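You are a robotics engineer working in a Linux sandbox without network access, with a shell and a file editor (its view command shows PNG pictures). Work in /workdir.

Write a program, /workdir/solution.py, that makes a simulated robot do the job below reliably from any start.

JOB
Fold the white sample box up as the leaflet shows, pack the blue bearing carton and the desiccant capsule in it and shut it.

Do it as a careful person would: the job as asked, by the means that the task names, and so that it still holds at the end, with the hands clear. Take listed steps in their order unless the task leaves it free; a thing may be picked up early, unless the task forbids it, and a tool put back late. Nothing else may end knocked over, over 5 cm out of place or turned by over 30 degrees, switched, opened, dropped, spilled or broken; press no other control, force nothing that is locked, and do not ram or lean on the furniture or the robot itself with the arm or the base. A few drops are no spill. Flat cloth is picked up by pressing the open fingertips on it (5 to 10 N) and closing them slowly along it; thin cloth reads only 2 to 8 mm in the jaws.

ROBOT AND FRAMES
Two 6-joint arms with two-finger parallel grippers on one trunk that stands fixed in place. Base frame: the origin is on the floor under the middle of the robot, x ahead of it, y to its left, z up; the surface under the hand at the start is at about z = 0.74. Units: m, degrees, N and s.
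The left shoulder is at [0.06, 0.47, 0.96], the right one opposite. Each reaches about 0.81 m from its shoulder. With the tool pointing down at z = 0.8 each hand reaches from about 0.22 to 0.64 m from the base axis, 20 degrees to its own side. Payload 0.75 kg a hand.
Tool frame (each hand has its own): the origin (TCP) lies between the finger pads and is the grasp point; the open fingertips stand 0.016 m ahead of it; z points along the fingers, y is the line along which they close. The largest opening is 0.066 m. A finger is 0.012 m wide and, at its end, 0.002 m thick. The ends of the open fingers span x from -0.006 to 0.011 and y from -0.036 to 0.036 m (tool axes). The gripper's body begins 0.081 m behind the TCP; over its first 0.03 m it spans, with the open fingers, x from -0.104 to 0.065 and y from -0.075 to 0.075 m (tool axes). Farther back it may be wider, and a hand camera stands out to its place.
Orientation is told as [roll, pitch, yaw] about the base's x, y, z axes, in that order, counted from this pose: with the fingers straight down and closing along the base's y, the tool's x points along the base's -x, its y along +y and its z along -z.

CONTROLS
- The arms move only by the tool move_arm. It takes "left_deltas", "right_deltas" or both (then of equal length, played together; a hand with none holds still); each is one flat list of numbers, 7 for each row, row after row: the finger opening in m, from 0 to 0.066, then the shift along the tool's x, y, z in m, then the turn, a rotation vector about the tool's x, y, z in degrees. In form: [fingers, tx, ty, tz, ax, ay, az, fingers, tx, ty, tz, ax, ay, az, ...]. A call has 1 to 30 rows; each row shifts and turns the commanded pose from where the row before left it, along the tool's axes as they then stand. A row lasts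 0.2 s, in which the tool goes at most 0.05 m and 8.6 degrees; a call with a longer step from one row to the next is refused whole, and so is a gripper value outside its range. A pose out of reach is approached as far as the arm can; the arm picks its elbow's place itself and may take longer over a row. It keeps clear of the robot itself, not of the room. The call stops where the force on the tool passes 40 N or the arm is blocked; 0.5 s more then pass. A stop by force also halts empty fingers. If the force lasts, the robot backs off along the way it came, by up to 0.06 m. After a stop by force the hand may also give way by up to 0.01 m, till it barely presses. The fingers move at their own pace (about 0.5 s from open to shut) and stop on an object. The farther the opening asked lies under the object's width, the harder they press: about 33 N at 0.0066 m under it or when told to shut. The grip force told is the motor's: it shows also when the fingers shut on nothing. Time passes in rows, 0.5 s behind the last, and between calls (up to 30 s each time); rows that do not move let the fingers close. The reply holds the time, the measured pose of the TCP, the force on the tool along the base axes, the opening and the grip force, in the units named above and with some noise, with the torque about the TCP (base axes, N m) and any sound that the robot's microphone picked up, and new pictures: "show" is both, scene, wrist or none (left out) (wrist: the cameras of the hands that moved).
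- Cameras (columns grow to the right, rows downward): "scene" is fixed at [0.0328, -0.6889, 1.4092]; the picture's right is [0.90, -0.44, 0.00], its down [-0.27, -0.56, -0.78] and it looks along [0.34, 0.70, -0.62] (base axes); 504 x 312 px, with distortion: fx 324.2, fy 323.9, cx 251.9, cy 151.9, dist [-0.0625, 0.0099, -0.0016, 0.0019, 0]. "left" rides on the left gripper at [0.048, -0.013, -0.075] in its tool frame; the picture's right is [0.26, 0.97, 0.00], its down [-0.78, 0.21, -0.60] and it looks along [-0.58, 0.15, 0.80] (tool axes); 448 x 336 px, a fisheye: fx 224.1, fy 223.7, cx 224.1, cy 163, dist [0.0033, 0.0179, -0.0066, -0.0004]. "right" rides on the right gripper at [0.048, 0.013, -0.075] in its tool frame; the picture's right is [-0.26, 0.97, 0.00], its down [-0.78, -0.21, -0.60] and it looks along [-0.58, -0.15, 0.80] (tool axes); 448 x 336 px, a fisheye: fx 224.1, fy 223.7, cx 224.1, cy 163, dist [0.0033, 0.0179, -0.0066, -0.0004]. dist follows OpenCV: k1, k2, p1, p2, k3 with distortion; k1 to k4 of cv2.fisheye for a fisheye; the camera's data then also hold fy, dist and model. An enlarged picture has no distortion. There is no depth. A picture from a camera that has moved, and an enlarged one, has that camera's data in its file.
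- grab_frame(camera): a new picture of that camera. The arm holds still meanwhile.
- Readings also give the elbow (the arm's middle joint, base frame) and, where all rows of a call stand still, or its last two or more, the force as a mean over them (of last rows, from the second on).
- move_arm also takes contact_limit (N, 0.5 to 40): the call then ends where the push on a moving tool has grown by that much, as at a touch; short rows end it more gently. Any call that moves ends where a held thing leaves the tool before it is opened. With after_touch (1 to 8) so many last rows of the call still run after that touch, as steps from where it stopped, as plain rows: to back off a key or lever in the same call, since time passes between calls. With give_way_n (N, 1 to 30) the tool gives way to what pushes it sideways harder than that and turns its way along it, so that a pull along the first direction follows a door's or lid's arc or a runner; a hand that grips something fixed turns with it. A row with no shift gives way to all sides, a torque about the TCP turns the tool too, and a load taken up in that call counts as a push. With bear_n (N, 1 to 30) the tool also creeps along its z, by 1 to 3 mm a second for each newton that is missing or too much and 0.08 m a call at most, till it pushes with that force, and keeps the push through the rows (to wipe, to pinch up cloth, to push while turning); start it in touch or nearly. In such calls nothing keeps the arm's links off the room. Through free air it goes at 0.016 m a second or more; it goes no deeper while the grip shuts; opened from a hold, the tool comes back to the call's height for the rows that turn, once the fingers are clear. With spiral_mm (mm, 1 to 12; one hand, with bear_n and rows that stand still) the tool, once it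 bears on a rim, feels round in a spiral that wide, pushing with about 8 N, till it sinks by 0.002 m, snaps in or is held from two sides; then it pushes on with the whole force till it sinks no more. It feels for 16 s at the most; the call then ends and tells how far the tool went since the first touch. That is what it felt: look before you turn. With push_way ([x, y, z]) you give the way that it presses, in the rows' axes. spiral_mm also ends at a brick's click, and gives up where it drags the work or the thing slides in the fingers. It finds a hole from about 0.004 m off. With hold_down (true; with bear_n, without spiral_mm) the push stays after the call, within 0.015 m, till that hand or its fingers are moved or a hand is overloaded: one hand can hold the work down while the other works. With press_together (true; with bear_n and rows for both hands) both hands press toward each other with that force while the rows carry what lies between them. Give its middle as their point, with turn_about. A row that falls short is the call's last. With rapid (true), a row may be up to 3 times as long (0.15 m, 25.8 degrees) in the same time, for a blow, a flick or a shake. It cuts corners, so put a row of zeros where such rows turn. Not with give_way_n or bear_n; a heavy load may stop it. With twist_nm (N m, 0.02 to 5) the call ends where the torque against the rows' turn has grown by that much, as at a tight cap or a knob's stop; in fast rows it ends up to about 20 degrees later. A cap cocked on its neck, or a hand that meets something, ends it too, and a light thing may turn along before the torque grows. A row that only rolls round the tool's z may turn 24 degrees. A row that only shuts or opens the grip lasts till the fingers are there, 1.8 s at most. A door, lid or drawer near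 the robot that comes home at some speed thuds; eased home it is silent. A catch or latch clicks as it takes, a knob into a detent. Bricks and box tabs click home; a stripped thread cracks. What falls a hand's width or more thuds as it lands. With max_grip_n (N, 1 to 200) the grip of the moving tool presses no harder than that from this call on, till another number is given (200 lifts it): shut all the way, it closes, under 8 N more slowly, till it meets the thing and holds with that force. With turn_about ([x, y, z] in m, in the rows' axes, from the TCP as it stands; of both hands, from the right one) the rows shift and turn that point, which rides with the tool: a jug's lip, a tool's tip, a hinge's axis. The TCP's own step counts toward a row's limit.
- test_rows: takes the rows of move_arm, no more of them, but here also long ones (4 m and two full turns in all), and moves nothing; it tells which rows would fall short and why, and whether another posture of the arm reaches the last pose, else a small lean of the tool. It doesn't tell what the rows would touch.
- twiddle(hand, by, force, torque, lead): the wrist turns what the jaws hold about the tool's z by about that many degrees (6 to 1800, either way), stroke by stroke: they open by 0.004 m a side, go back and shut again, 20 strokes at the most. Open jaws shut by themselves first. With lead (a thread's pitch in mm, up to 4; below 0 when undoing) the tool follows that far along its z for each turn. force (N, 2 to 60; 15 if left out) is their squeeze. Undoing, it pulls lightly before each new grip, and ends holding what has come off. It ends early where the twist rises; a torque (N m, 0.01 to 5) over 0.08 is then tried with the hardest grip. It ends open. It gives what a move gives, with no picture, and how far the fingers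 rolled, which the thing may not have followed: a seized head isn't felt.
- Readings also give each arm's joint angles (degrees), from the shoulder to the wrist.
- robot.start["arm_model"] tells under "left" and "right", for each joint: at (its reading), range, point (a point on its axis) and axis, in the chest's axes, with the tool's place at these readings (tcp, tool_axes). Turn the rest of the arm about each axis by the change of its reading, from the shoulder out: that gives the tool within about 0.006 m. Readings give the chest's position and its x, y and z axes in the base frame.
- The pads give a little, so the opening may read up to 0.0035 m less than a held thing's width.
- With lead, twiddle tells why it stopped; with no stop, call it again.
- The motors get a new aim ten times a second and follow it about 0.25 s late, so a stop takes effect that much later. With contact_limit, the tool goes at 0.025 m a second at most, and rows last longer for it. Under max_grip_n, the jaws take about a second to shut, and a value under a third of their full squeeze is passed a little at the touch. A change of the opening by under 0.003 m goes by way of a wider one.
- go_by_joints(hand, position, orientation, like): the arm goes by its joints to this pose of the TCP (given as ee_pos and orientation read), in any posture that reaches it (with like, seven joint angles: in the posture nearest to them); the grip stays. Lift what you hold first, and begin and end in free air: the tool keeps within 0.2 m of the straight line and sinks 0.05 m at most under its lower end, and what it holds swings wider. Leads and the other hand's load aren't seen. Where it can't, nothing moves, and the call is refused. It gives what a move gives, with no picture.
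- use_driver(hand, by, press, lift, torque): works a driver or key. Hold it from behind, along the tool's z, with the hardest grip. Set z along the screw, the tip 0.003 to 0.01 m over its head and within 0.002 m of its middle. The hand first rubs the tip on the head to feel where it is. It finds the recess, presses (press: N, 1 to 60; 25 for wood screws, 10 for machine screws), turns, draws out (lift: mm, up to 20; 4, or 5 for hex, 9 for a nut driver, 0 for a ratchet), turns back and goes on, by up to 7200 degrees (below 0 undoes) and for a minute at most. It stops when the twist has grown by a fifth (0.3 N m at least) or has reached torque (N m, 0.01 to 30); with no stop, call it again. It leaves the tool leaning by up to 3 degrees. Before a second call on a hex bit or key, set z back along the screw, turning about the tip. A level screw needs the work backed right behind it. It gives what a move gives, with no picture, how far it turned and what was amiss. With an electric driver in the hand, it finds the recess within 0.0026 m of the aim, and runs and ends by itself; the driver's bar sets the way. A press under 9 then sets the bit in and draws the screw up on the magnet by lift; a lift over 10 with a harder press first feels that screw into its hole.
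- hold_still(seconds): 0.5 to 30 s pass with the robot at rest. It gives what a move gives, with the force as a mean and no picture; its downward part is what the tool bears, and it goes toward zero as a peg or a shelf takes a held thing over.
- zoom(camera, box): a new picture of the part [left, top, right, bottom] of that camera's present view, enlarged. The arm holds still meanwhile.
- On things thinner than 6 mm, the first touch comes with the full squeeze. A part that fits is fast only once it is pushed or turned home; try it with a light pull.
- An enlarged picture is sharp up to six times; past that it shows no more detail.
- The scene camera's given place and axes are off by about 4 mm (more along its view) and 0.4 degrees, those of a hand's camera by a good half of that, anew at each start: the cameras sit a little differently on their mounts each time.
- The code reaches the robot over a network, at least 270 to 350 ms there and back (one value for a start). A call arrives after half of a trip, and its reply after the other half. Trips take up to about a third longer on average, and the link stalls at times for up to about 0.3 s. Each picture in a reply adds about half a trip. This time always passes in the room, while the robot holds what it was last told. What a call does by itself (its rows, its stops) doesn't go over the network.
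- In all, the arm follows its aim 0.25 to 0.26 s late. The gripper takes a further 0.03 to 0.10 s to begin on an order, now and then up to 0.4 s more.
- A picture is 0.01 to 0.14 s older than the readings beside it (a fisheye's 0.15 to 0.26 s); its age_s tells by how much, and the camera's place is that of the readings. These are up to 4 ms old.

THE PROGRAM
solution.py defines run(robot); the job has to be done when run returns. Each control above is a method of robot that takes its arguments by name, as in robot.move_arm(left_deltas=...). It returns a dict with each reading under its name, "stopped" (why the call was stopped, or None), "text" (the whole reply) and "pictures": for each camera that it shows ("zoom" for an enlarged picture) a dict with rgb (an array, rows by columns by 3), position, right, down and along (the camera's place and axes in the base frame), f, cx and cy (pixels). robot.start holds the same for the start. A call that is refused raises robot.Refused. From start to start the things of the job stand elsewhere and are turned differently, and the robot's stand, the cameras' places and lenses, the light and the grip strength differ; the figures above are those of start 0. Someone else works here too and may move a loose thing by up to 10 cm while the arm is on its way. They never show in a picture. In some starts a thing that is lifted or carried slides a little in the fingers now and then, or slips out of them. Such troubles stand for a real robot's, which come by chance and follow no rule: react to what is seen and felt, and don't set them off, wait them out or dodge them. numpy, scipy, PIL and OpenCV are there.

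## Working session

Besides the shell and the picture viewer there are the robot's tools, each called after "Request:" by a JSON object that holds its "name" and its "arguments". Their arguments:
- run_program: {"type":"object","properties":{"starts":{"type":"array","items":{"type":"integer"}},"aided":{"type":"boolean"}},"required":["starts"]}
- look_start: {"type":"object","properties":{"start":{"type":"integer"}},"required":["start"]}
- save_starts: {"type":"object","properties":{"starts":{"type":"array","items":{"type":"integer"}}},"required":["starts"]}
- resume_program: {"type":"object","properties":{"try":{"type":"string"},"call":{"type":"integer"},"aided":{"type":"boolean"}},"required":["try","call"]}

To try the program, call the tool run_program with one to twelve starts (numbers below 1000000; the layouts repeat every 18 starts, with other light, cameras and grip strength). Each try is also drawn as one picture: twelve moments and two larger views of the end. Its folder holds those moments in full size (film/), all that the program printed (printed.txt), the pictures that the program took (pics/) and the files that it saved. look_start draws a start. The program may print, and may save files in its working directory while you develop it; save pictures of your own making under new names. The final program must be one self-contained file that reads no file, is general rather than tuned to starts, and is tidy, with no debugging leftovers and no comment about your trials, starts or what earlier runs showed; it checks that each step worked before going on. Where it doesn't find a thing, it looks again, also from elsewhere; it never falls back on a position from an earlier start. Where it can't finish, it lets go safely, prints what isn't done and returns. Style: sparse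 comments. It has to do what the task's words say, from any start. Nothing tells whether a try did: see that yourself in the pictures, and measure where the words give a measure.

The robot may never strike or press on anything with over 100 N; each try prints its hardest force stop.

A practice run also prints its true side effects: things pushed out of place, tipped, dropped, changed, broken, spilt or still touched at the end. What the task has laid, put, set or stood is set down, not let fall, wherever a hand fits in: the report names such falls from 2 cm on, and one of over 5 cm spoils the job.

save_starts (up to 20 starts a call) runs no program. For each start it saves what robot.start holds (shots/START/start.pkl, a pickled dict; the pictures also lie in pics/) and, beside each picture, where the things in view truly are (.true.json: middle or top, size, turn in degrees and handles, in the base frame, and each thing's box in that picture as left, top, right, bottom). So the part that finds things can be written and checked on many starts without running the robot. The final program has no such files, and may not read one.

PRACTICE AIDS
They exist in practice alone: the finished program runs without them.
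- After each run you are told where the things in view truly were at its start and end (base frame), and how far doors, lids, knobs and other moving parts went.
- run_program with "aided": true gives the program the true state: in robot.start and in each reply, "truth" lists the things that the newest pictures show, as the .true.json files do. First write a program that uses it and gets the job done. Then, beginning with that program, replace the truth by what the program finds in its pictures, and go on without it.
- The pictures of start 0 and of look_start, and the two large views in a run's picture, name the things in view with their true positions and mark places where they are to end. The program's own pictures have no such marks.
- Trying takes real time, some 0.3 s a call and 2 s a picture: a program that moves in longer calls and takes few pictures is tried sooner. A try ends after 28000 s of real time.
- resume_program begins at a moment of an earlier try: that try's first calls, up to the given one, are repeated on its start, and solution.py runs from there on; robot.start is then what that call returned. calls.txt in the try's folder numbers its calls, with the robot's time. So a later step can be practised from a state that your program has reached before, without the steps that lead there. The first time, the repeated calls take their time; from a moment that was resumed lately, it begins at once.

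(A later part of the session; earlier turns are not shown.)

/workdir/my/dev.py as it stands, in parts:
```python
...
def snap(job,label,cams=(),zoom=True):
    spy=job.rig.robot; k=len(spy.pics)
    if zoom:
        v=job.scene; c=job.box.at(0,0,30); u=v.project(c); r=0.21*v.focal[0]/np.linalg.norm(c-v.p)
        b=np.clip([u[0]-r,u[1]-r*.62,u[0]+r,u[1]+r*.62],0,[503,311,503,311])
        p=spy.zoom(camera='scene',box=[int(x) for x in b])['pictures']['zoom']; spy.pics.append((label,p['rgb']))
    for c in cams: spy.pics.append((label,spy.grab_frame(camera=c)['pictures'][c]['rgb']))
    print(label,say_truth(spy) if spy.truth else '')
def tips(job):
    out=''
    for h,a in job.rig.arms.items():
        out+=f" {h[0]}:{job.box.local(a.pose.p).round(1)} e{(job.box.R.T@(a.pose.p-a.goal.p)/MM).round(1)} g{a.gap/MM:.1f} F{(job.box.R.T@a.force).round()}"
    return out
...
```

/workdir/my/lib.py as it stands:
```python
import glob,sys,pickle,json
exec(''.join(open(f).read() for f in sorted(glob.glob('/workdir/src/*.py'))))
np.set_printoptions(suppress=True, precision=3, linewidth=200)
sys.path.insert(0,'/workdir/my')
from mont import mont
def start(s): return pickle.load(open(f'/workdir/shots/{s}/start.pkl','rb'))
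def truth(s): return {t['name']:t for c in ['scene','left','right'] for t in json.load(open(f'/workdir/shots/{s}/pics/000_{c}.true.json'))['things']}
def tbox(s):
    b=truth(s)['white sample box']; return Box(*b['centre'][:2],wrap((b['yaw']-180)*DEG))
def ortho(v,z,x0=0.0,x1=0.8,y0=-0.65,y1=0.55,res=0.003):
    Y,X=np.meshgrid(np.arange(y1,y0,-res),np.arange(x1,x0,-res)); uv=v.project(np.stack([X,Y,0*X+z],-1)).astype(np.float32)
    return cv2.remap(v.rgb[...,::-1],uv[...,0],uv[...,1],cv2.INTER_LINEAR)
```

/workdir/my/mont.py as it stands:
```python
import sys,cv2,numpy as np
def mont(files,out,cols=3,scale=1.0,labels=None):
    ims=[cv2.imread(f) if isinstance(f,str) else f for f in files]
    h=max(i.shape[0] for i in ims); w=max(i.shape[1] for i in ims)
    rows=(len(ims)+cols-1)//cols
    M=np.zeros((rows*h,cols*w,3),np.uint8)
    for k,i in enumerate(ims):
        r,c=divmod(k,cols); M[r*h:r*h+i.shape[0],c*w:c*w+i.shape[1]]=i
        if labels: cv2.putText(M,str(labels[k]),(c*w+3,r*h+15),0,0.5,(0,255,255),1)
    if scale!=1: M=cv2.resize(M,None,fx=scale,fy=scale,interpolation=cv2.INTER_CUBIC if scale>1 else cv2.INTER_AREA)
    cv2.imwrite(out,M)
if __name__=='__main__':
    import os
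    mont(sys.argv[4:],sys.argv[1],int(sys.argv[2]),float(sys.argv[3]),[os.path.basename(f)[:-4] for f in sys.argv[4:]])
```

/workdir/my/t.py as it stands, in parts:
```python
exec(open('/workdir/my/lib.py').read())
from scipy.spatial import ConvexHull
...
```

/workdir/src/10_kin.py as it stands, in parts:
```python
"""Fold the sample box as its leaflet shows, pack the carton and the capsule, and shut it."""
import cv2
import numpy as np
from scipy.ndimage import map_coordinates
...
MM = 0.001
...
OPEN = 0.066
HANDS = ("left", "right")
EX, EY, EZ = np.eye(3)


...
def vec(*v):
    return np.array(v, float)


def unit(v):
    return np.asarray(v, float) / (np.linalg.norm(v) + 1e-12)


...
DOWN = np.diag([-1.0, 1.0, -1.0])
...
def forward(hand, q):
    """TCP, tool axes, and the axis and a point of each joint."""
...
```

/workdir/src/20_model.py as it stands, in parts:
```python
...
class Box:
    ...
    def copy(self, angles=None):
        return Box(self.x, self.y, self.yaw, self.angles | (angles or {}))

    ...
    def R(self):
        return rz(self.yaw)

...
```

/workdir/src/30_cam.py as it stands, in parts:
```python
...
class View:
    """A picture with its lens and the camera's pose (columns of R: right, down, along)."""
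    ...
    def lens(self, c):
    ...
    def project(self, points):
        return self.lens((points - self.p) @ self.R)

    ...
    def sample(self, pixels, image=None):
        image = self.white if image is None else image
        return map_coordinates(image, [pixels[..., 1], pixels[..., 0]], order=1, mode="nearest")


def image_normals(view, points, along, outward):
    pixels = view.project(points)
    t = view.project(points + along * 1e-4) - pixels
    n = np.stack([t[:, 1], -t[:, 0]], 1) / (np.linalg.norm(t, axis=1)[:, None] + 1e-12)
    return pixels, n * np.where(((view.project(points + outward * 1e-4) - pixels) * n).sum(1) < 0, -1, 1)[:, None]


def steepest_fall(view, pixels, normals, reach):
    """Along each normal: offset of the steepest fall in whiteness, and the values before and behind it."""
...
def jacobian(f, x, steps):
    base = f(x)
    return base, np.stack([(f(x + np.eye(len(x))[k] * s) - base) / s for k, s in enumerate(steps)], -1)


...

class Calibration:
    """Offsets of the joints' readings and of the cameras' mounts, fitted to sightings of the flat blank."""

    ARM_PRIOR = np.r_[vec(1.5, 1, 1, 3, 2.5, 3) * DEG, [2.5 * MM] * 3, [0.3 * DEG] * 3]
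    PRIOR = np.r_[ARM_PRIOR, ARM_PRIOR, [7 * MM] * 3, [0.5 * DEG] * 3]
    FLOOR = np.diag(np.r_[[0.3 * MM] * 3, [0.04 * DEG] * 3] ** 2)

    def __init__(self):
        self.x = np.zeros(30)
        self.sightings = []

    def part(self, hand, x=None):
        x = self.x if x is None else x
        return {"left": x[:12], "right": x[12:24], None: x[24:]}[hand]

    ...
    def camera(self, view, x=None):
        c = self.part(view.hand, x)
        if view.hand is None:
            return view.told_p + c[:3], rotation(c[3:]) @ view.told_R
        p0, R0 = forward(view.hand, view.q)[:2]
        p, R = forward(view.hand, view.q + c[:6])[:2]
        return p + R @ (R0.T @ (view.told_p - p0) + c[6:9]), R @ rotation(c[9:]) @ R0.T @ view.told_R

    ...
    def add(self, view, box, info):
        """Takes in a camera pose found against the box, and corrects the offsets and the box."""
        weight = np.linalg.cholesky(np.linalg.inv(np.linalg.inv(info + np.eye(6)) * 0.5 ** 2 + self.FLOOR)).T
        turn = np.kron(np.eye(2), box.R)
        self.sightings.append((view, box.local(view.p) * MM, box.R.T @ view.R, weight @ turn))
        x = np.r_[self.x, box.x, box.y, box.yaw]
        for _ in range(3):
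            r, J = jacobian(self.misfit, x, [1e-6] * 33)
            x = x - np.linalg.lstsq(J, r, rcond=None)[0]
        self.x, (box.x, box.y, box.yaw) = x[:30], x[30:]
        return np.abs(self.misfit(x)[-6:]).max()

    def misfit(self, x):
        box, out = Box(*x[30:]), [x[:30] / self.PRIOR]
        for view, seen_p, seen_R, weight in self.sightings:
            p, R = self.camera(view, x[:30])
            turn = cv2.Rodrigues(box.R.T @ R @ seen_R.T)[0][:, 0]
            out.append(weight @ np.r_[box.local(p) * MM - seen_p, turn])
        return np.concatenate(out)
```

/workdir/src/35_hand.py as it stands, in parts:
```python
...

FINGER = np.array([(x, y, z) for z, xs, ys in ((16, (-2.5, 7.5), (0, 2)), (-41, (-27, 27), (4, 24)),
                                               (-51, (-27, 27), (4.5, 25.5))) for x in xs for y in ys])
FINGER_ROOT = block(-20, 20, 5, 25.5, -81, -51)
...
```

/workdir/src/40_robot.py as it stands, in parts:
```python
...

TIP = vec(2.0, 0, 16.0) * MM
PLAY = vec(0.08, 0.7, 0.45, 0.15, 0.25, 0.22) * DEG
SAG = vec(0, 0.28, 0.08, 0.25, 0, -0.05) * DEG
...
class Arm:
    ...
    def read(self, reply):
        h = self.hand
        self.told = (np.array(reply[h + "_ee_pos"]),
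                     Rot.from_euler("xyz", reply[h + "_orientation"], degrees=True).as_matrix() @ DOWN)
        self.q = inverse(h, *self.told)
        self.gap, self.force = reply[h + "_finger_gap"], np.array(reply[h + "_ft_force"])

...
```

View /workdir/my/a.png

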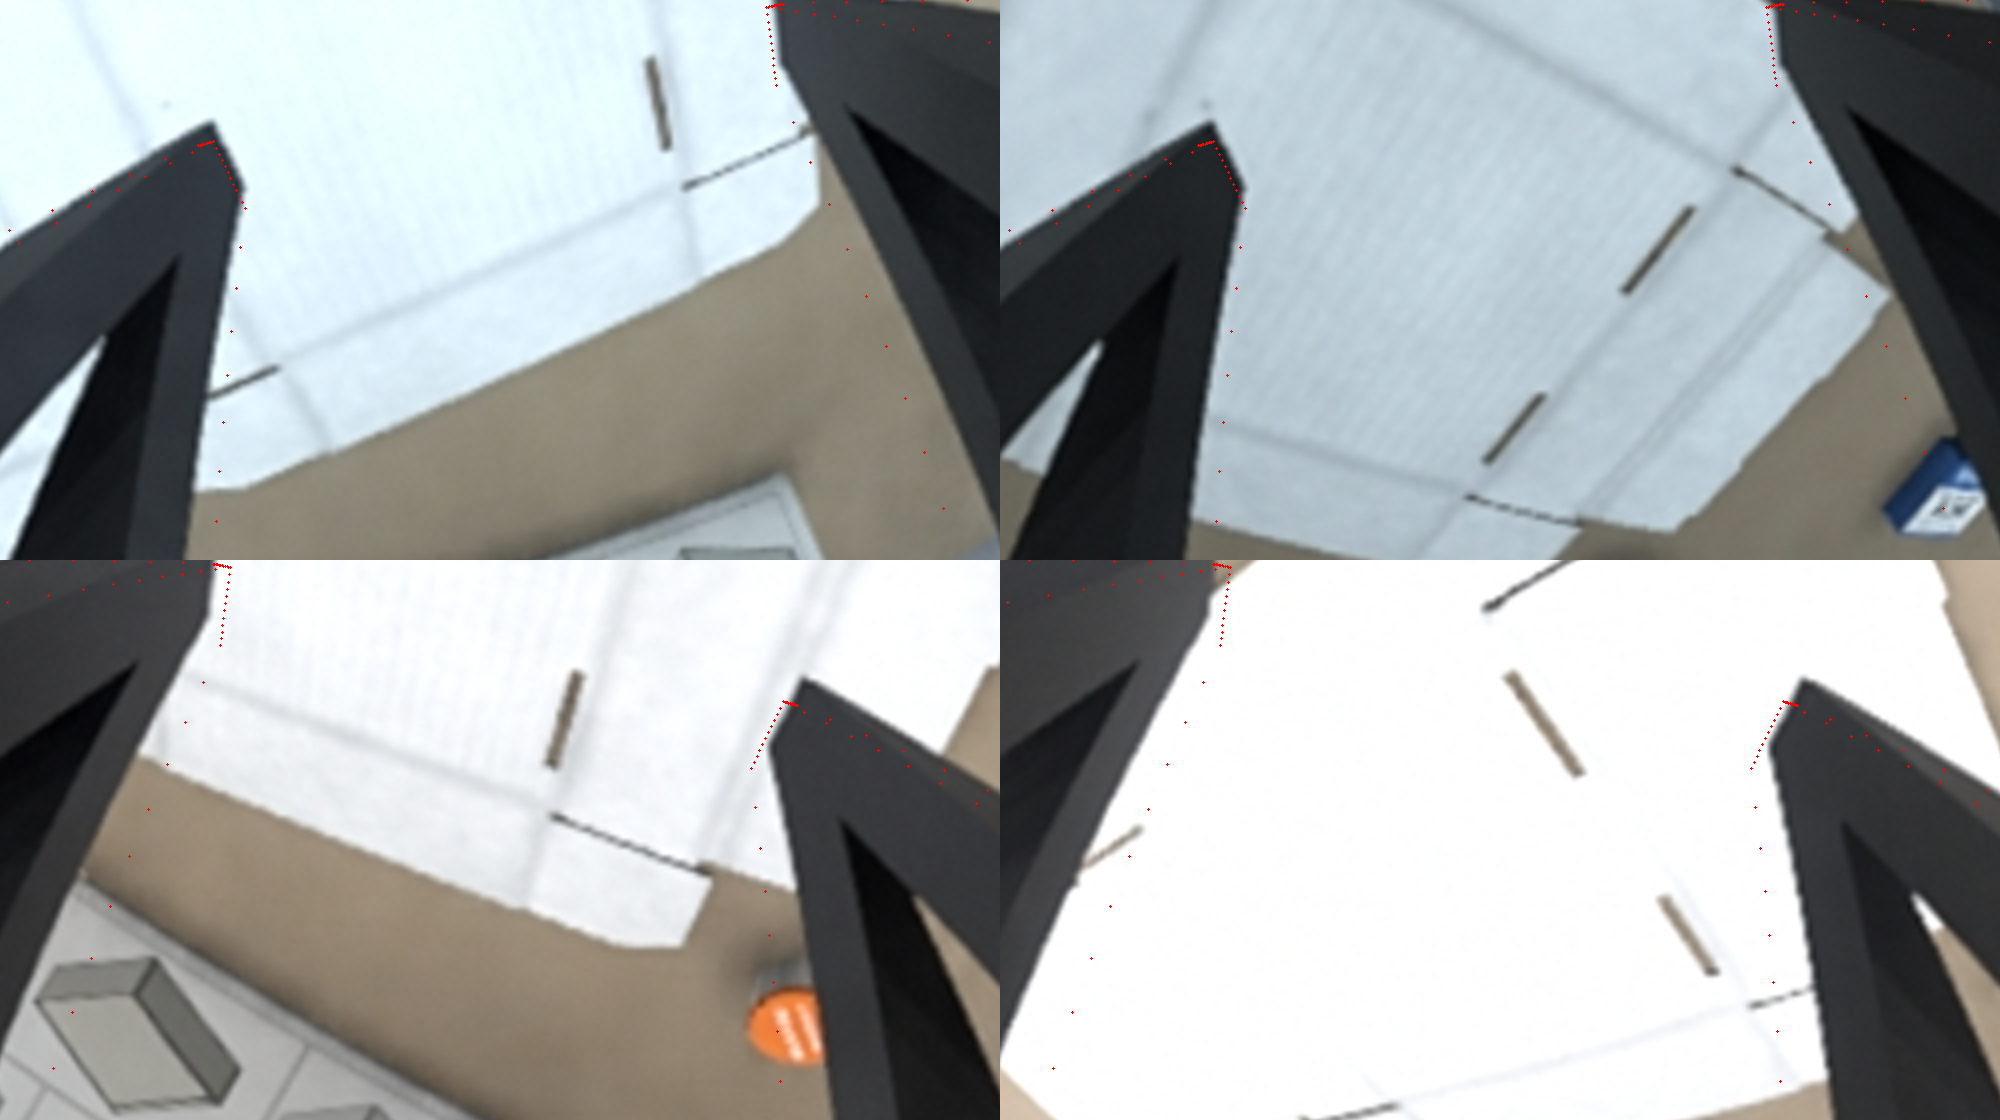

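```bash
cd /workdir; cat > /tmp/a.py <<'EOF'
exec(open('/workdir/my/lib.py').read())
from scipy.optimize import least_squares
def edges(g):
    xa,xb,lx,ly,ux,uy,u0=g; P=[];T=[];O=[]
    for s in (1,-1):
        m=vec(1,s,1)
        for a,d,out,ts in (((xb,33,16),vec(xa-xb,0,0),(0,-1,0),np.linspace(.2,.8,8)),((xb,33,16),vec(lx,ly,-1),(-1,-1,0),np.linspace(3,20,10)),((xa,33+u0,16),vec(ux,uy,-1),(1,0,1),np.linspace(3,20,10))):
            for t in ts: P.append((vec(*a)+d*t)*m*MM); T.append(unit(d)*m); O.append(unit(out)*m)
    return np.array(P),np.array(T),np.array(O)
g=vec(7.5,-2.5,-.40,.07,.30,.35,1.5)
V=[]
for s in range(18):
    S=start(s)
    for h in HANDS:
        v=View(S['pictures'][h]); p=np.array(S[h+'_ee_pos']); R=Rot.from_euler('xyz',S[h+'_orientation'],degrees=True).as_matrix()@DOWN
        v.p=R.T@(v.p-p); v.R=R.T@v.R; v.p0=v.p.copy(); v.white=255-cv2.GaussianBlur(v.rgb.max(2).astype(np.float32),(0,0),.6); v.tag=(s,h); V.append(v)
grid=np.stack(np.meshgrid(*[np.arange(-7,7.1,1)]*3),-1).reshape(-1,3)*MM
for v in V:
    P,T,O=edges(g); px,n=image_normals(v,P,T,O)
    u=v.lens((P[None]-v.p-grid[:,None])@v.R)
    sc=np.clip(v.sample(u-2*n)-v.sample(u+2*n),-10,40).sum(1); v.p=v.p+grid[sc.argmax()]
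for it,reach in enumerate((4,3,2,2)):
    P,T,O=edges(g); D=[]
    for v in V:
        px,n=image_normals(v,P,T,O); off,a,b,fall=steepest_fall(v,px,n,reach); D.append((px+n*off[:,None],n,fall>15))
    def res(x):
        P=edges(x[:7])[0]; d=x[7:].reshape(-1,3)
        return np.concatenate([((v.lens((P-v.p0-dd*MM)@v.R)-t)*n).sum(1)*ok for v,dd,(t,n,ok) in zip(V,d,D)]+[d.ravel()*0.03])
    r=least_squares(res,np.r_[g,np.ravel([(v.p-v.p0)/MM for v in V])],loss='soft_l1',f_scale=.3,max_nfev=15)
    g=r.x[:7]; d=r.x[7:].reshape(-1,3)
    for v,dd in zip(V,d): v.p=v.p0+dd*MM
    print(g,np.median(np.abs(r.fun)))
f=r.fun[:len(V)*56].reshape(len(V),56)
print(np.median(f[0::2],0).round(2)); print(np.median(f[1::2],0).round(2))
for k,(v,dd) in enumerate(zip(V,d)): print(v.tag,dd.round(1),(v.p/MM).round(1),D[k][2].sum(),np.sqrt((f[k]**2).mean()).round(2))
print(d[0::2].mean(0),d[1::2].mean(0),d.std(0))
EOF
python3 /tmp/a.py
```

```text
[ 7.476 -2.198 -0.344  0.092  0.19   0.523  2.126] 0.12450761392453422
[ 7.891 -1.699 -0.352  0.094  0.212  0.386  2.893] 0.11330479469159116
[ 8.864 -0.758 -0.352  0.094  0.206  0.413  2.734] 0.1009198857049472
[ 8.871 -0.761 -0.352  0.094  0.205  0.417  2.7  ] 0.09865701483294823
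[ 0.02  0.05  0.02  0.02  0.07  0.05  0.02  0.04 -0.   -0.07 -0.   -0.06 -0.03 -0.05  0.    0.01 -0.06 -0.    0.1   0.02  0.    0.    0.    0.    0.    0.01  0.01  0.02 -0.06 -0.09 -0.05 -0.02 -0.01
  0.06  0.03 -0.01  0.03  0.06  0.02 -0.07 -0.09 -0.04 -0.02 -0.02  0.03 -0.02 -0.06 -0.07 -0.13 -0.03 -0.11 -0.08 -0.02 -0.04  0.02 -0.01]
[-0.13 -0.06 -0.04  0.01  0.08  0.06  0.06  0.05 -0.03  0.01  0.01 -0.01 -0.01  0.02 -0.03 -0.02  0.03  0.07 -0.01  0.15  0.06  0.06  0.06 -0.04  0.01  0.01  0.   -0.02 -0.05 -0.02 -0.01 -0.01 -0.03
 -0.03 -0.05 -0.09  0.02  0.08  0.05  0.01  0.02  0.13 -0.01  0.03  0.03 -0.02  0.12  0.02 -0.03 -0.04 -0.06  0.01 -0.06 -0.01  0.01 -0.03]
(0, 'left') [-1.1  1.2  3.9] [ 46.4 -11.  -71.7] 50 0.17
(0, 'right') [ 0.1 -0.7 -2.3] [ 46.6  12.  -77.9] 56 0.16
(1, 'left') [ 1.6 -0.3 -4.4] [ 49.3 -12.7 -79.8] 48 0.22
(1, 'right') [1.2 1.5 1.7] [ 48.   14.  -73.9] 54 0.12
(2, 'left') [ 2.1  2.1 -3.7] [ 49.8 -10.4 -79.1] 56 0.13
(2, 'right') [ 2.3 -0.1 -1. ] [ 49.3  12.4 -76.3] 56 0.17
(3, 'left') [-0.   0.2 -1.8] [ 47.5 -12.7 -77.2] 55 0.18
(3, 'right') [-0.5 -0.2  0.2] [ 47.7  11.6 -75.1] 56 0.2
(4, 'left') [-0.9  3.  -0.6] [ 46.9  -9.9 -76.1] 56 0.42
(4, 'right') [-3.1  0.3  2.5] [ 45.5  12.9 -73.1] 56 0.2
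(5, 'left') [0.2 4.2 2.8] [ 48.4  -8.8 -73. ] 56 0.18
(5, 'right') [ 0.5  2.9 -1.9] [ 48.8  16.3 -77.4] 56 0.13
(6, 'left') [ 1.6  1.4 -0.3] [ 49.2 -11.5 -76. ] 56 0.21
(6, 'right') [ 0.9  0.6 -0.7] [ 49.2  13.  -76.2] 55 0.25
(7, 'left') [-6.6  0.8  4.4] [ 41.6 -11.8 -70.6] 51 0.33
(7, 'right') [-2.5 -4.7  1.7] [ 45.6   8.7 -73.5] 56 0.16
(8, 'left') [ 1.4 -2.3 -2.5] [ 49.6 -14.9 -78.3] 56 0.12
(8, 'right') [-2.6 -1.3  3.3] [ 45.2  12.2 -72.3] 56 0.32
(9, 'left') [-2.4  1.2 -0.3] [ 45.6 -11.  -75.8] 55 0.26
(9, 'right') [ 4.4 -0.3 -5.4] [ 51.3  12.8 -80.6] 56 0.16
(10, 'left') [-3.3  0.9  3.7] [ 44.3 -12.2 -71.8] 56 0.12
(10, 'right') [-1.3 -0.8 -0.1] [ 47.1  12.1 -75.5] 56 0.2
(11, 'left') [1.  1.  0.5] [ 48.7 -12.1 -75. ] 55 0.17
(11, 'right') [-3.4  2.8 -0.5] [ 45.1  15.5 -76.2] 54 0.3
(12, 'left') [ 4.6 -0.9 -5.3] [ 52.6 -14.  -81.1] 48 0.21
(12, 'right') [ 1.8 -0.1 -0.8] [ 50.1  12.9 -76. ] 56 0.38
(13, 'left') [-2.1 -0.5  2.8] [ 45.7 -13.6 -72.8] 56 0.23
(13, 'right') [ 0.1  0.8 -3.6] [ 48.7  13.7 -79. ] 56 0.19
(14, 'left') [ 4.3  0.6 -4.2] [ 51.5 -11.9 -79.8] 55 0.26
(14, 'right') [2.  1.2 0.1] [ 48.9  13.2 -75.5] 56 0.23
(15, 'left') [-0.7  2.7 -3.4] [ 47.3 -10.6 -78.4] 56 0.14
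(15, 'right') [-3.9 -0.4  3.3] [ 44.2  11.6 -72.2] 56 0.2
(16, 'left') [2.5 0.3 0.3] [ 50.2 -13.  -75.3] 56 0.14
(16, 'right') [ 2.   2.2 -1.6] [ 50.2  14.4 -76.9] 56 0.14
(17, 'left') [-0.8 -0.4 -2.7] [ 46.6 -13.4 -78.3] 56 0.18
(17, 'right') [ 0.2  2.  -0.3] [ 48.4  13.9 -75.7] 56 0.17
[ 0.073  0.852 -0.597] [-0.109  0.319 -0.307] [2.446 1.628 2.656]
```

```bash
cd /workdir; python3 - <<'EOF'
s=open('src/30_cam.py').read()
s=s.replace('''class Calibration:
''','''def finger_outline(gap):
    """Points on the outline of the fingers' ends as the hand's camera sees it: place, direction, outward side."""
    lines = (((-0.8, 0, 16), (1, 0, 0), (0, -1, 0), np.linspace(2, 7.7, 8)),
             ((-0.8, 0, 16), (-0.352, 0.094, -1), (-1, -1, 0), np.linspace(3, 20, 10)),
             ((8.9, 2.7, 16), (0.205, 0.417, -1), (1, 0, 1), np.linspace(3, 20, 10)))
    found = [(((vec(*a) + vec(*d) * t) * MM + EY * gap / 2) * m, unit(d) * m, unit(out) * m)
             for m in (vec(1, 1, 1), vec(1, -1, 1)) for a, d, out, ts in lines for t in ts]
    return [np.array(column) for column in zip(*found)]


def locate_fingers(view):
    """Where the point between the open fingertips lies in the axes of the hand's camera, or None."""
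    p, R = forward(view.hand, view.q)[:2]
    eye = copy.copy(view)
    eye.p, eye.R = R.T @ (view.told_p - p), R.T @ view.told_R
    eye.white = 255 - cv2.GaussianBlur(view.rgb.max(2).astype(np.float32), (0, 0), 0.6)
    points, along, out = finger_outline(OPEN)
    normals = image_normals(eye, points, along, out)[1]
    grid = np.stack(np.meshgrid(*[np.arange(-9, 9.1) * MM] * 3), -1).reshape(-1, 3)
    u = eye.lens((points - eye.p - grid[:, None]) @ eye.R)
    eye.p = eye.p + grid[np.clip(eye.sample(u - 2 * normals) - eye.sample(u + 2 * normals), -10, 40).sum(1).argmax()]
    for reach in (3, 2, 2):
        offset, _, _, fall = steepest_fall(eye, eye.project(points), normals, reach)
        _, J = jacobian(lambda x: (eye.lens((points - eye.p - x) @ eye.R) * normals).sum(1), np.zeros(3), [1e-5] * 3)
        w = (fall > 15) / (1 + (offset / reach * 2) ** 2)
        eye.p = eye.p + np.linalg.solve((J.T * w) @ J + np.eye(3), (J.T * w) @ offset)
    return (TIP - eye.p) @ eye.R if ((fall > 15) & (np.abs(offset) < 0.6)).sum() >= 46 else None


class Calibration:
''')
s=s.replace('''        self.sightings = []
''','''        self.sightings, self.tips = [], []
''')
s=s.replace('''        x = np.r_[self.x, box.x, box.y, box.yaw]
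        for _''','''        tip = locate_fingers(view) if view.hand else None
        if tip is not None:
            self.tips.append((view, tip))
        x = np.r_[self.x, box.x, box.y, box.yaw]
        for _''')
s=s.replace('''        for view, seen_p, seen_R, weight in self.sightings:
''','''        for view, tip in self.tips:
            p, R = self.camera(view, x[:30])
            tcp, axes = forward(view.hand, view.q + self.part(view.hand, x[:30])[:6])[:2]
            out.append(((tcp + axes @ TIP - p) @ R - tip) / (0.5 * MM))
        for view, seen_p, seen_R, weight in self.sightings:
''')
open('src/30_cam.py','w').write(s)
s=open('src/10_kin.py').read()
s=s.replace('import cv2\n','import copy\n\nimport cv2\n',1).replace('HANDS = ("left", "right")\n','HANDS = ("left", "right")\nTIP = np.array([3.8, 0, 16.0]) * MM\n')
open('src/10_kin.py','w').write(s)
s=open('src/40_robot.py').read()
s=s.replace('TIP = vec(2.0, 0, 16.0) * MM\n','')
open('src/40_robot.py','w').write(s)
s=open('src/35_hand.py').read()
s=s.replace('((16, (-2.5, 7.5), (0, 2)), (-41, (-27, 27), (4, 24)),','((16, (-1, 8.8), (0, 2.5)), (-41, (-24, 24), (4, 25)),').replace('(-51, (-27, 27), (4.5, 25.5))','(-51, (-25, 25), (4.5, 25.5))')
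open('src/35_hand.py','w').write(s)
EOF
cat my/cal2.py; sed -n 1,40p runs/011_start10/calls.txt | cut -c1-60 | tr '\n' ';'; cat runs/011_start10/pics/006_right.json
```

```text
import sys,pickle; sys.path.insert(0,'/workdir/my')
from kin import *
from scipy.optimize import least_squares
np.set_printoptions(suppress=True,precision=2,linewidth=200)
D=pickle.load(open('/workdir/my/cal.pkl','rb'))
def grav(h,q):
    p,R,ax,pt=fk(h,q,True)
    ms=[(0.8,(pt[1]+pt[2])/2,1),(0.75,pt[2]*.45+pt[3]*.55,2),(0.85,pt[3]+R[:,2]*0.08,5)]
    return np.array([sum(m*9.81*np.cross(c-pt[j],[0,0,-1])@ax[j] for m,c,k in ms if k>=j) for j in range(6)])
for key,L in D.items():
    h=key[1]
    for l in L:
        l['qi']=ik(h,l['p'],l['R']); l['g']=grav(h,l['qi']); l['dir']=np.tanh((ik(h,*l['cmd'])-l['qi'])/np.radians(.15)); l['fk']=fk(h,l['qi'])
        l['mv']=np.tanh((ik(h,*l['cmd'])-ik(h,*l['prev']))/np.radians(.5)) if ik(h,*l['prev']) is not None else 0*l['dir']
    def res(x,raw=False):
        out=[]
        for l in L:
            dq=np.radians(x[:6]+x[12:18]*l['g']+x[18:24]*l['mv'])
            p,R=fk(h,l['qi']+dq); c=l['R'].T@(l['pic']['position']-l['p'])
            pc=p+R@(c+x[6:9]/1000)+x[24:27]/1000; dR=Rot.from_rotvec(np.radians(x[27:30])).as_matrix()@R@Rot.from_rotvec(np.radians(x[9:12])).as_matrix()@l['R'].T
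            out.append(np.r_[(pc-l['pic']['position']-l['x'][:3])*1000,np.degrees(Rot.from_matrix(dR).as_rotvec()-l['x'][3:])*4])
        return np.array(out)
    for name,sg in [('off+mount',[3]*6+[2]*3+[.3]*3+[1e-4]*12+[.3]*3+[.01,.01,.1]),('+sag',[3]*6+[2]*3+[.3]*3+[1]*6+[1e-4]*6+[.3]*3+[.01,.01,.1]),('+lash',[3]*6+[2]*3+[.3]*3+[1]*6+[.5]*6+[.3]*3+[.01,.01,.1]),('+base',[3]*6+[5]*3+[3]*3+[1]*6+[.5]*6+[5]*3+[1]*3)]:
        sg=np.array(sg)
        r=least_squares(lambda x:np.r_[res(x*sg).ravel()/.5,x],np.zeros(30)); x=r.x*sg; e=res(x)
        print(key,name,'rms mm',e.std(0)[:3],'deg',e.std(0)[3:]/4)
        if name in('+lash','+base'): print('   off',x[:6],'mount',x[6:12],'\n   sag',x[12:18],'lash',x[18:24],'base',x[24:])
1 2.0 s move_arm;2 3.8 s move_arm;3 4.1 s grab_frame;4 7.2 s move_arm;5 7.5 s grab_frame;6 11.1 s move_arm;7 11.4 s grab_frame;8 15.3 s move_arm;9 15.6 s grab_frame;10 18.9 s move_arm;11 19.2 s grab_frame;12 21.9 s move_arm;13 25.2 s move_arm;14 25.5 s grab_frame;15 28.6 s move_arm;16 28.9 s grab_frame;17 32.6 s move_arm;18 33.0 s grab_frame;19 36.9 s move_arm;20 37.2 s grab_frame;21 40.5 s move_arm;22 40.8 s grab_frame;23 44.5 s move_arm;24 47.0 s move_arm;25 49.0 s move_arm;26 50.8 s move_arm;27 51.1 s zoom;28 53.5 s move_arm;29 55.4 s move_arm;30 55.7 s zoom;31 56.2 s grab_frame;32 58.4 s move_arm;33 58.7 s zoom;34 60.6 s move_arm;35 61.0 s zoom;36 63.0 s move_arm;37 63.3 s zoom;38 65.7 s move_arm;39 66.0 s zoom;40 68.5 s move_arm;{"position": [0.3073, -0.1832, 0.9583], "right": [-0.5833, 0.7821, 0.2194], "down": [0.7444, 0.4065, 0.5297], "along": [0.325, 0.4723, -0.8193], "f": 224.1, "cx": 224.1, "cy": 163.0, "fy": 223.7, "dist": [0.0033, 0.0179, -0.0066, -0.0004], "model": "fisheye", "age_s": 0.225}
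```

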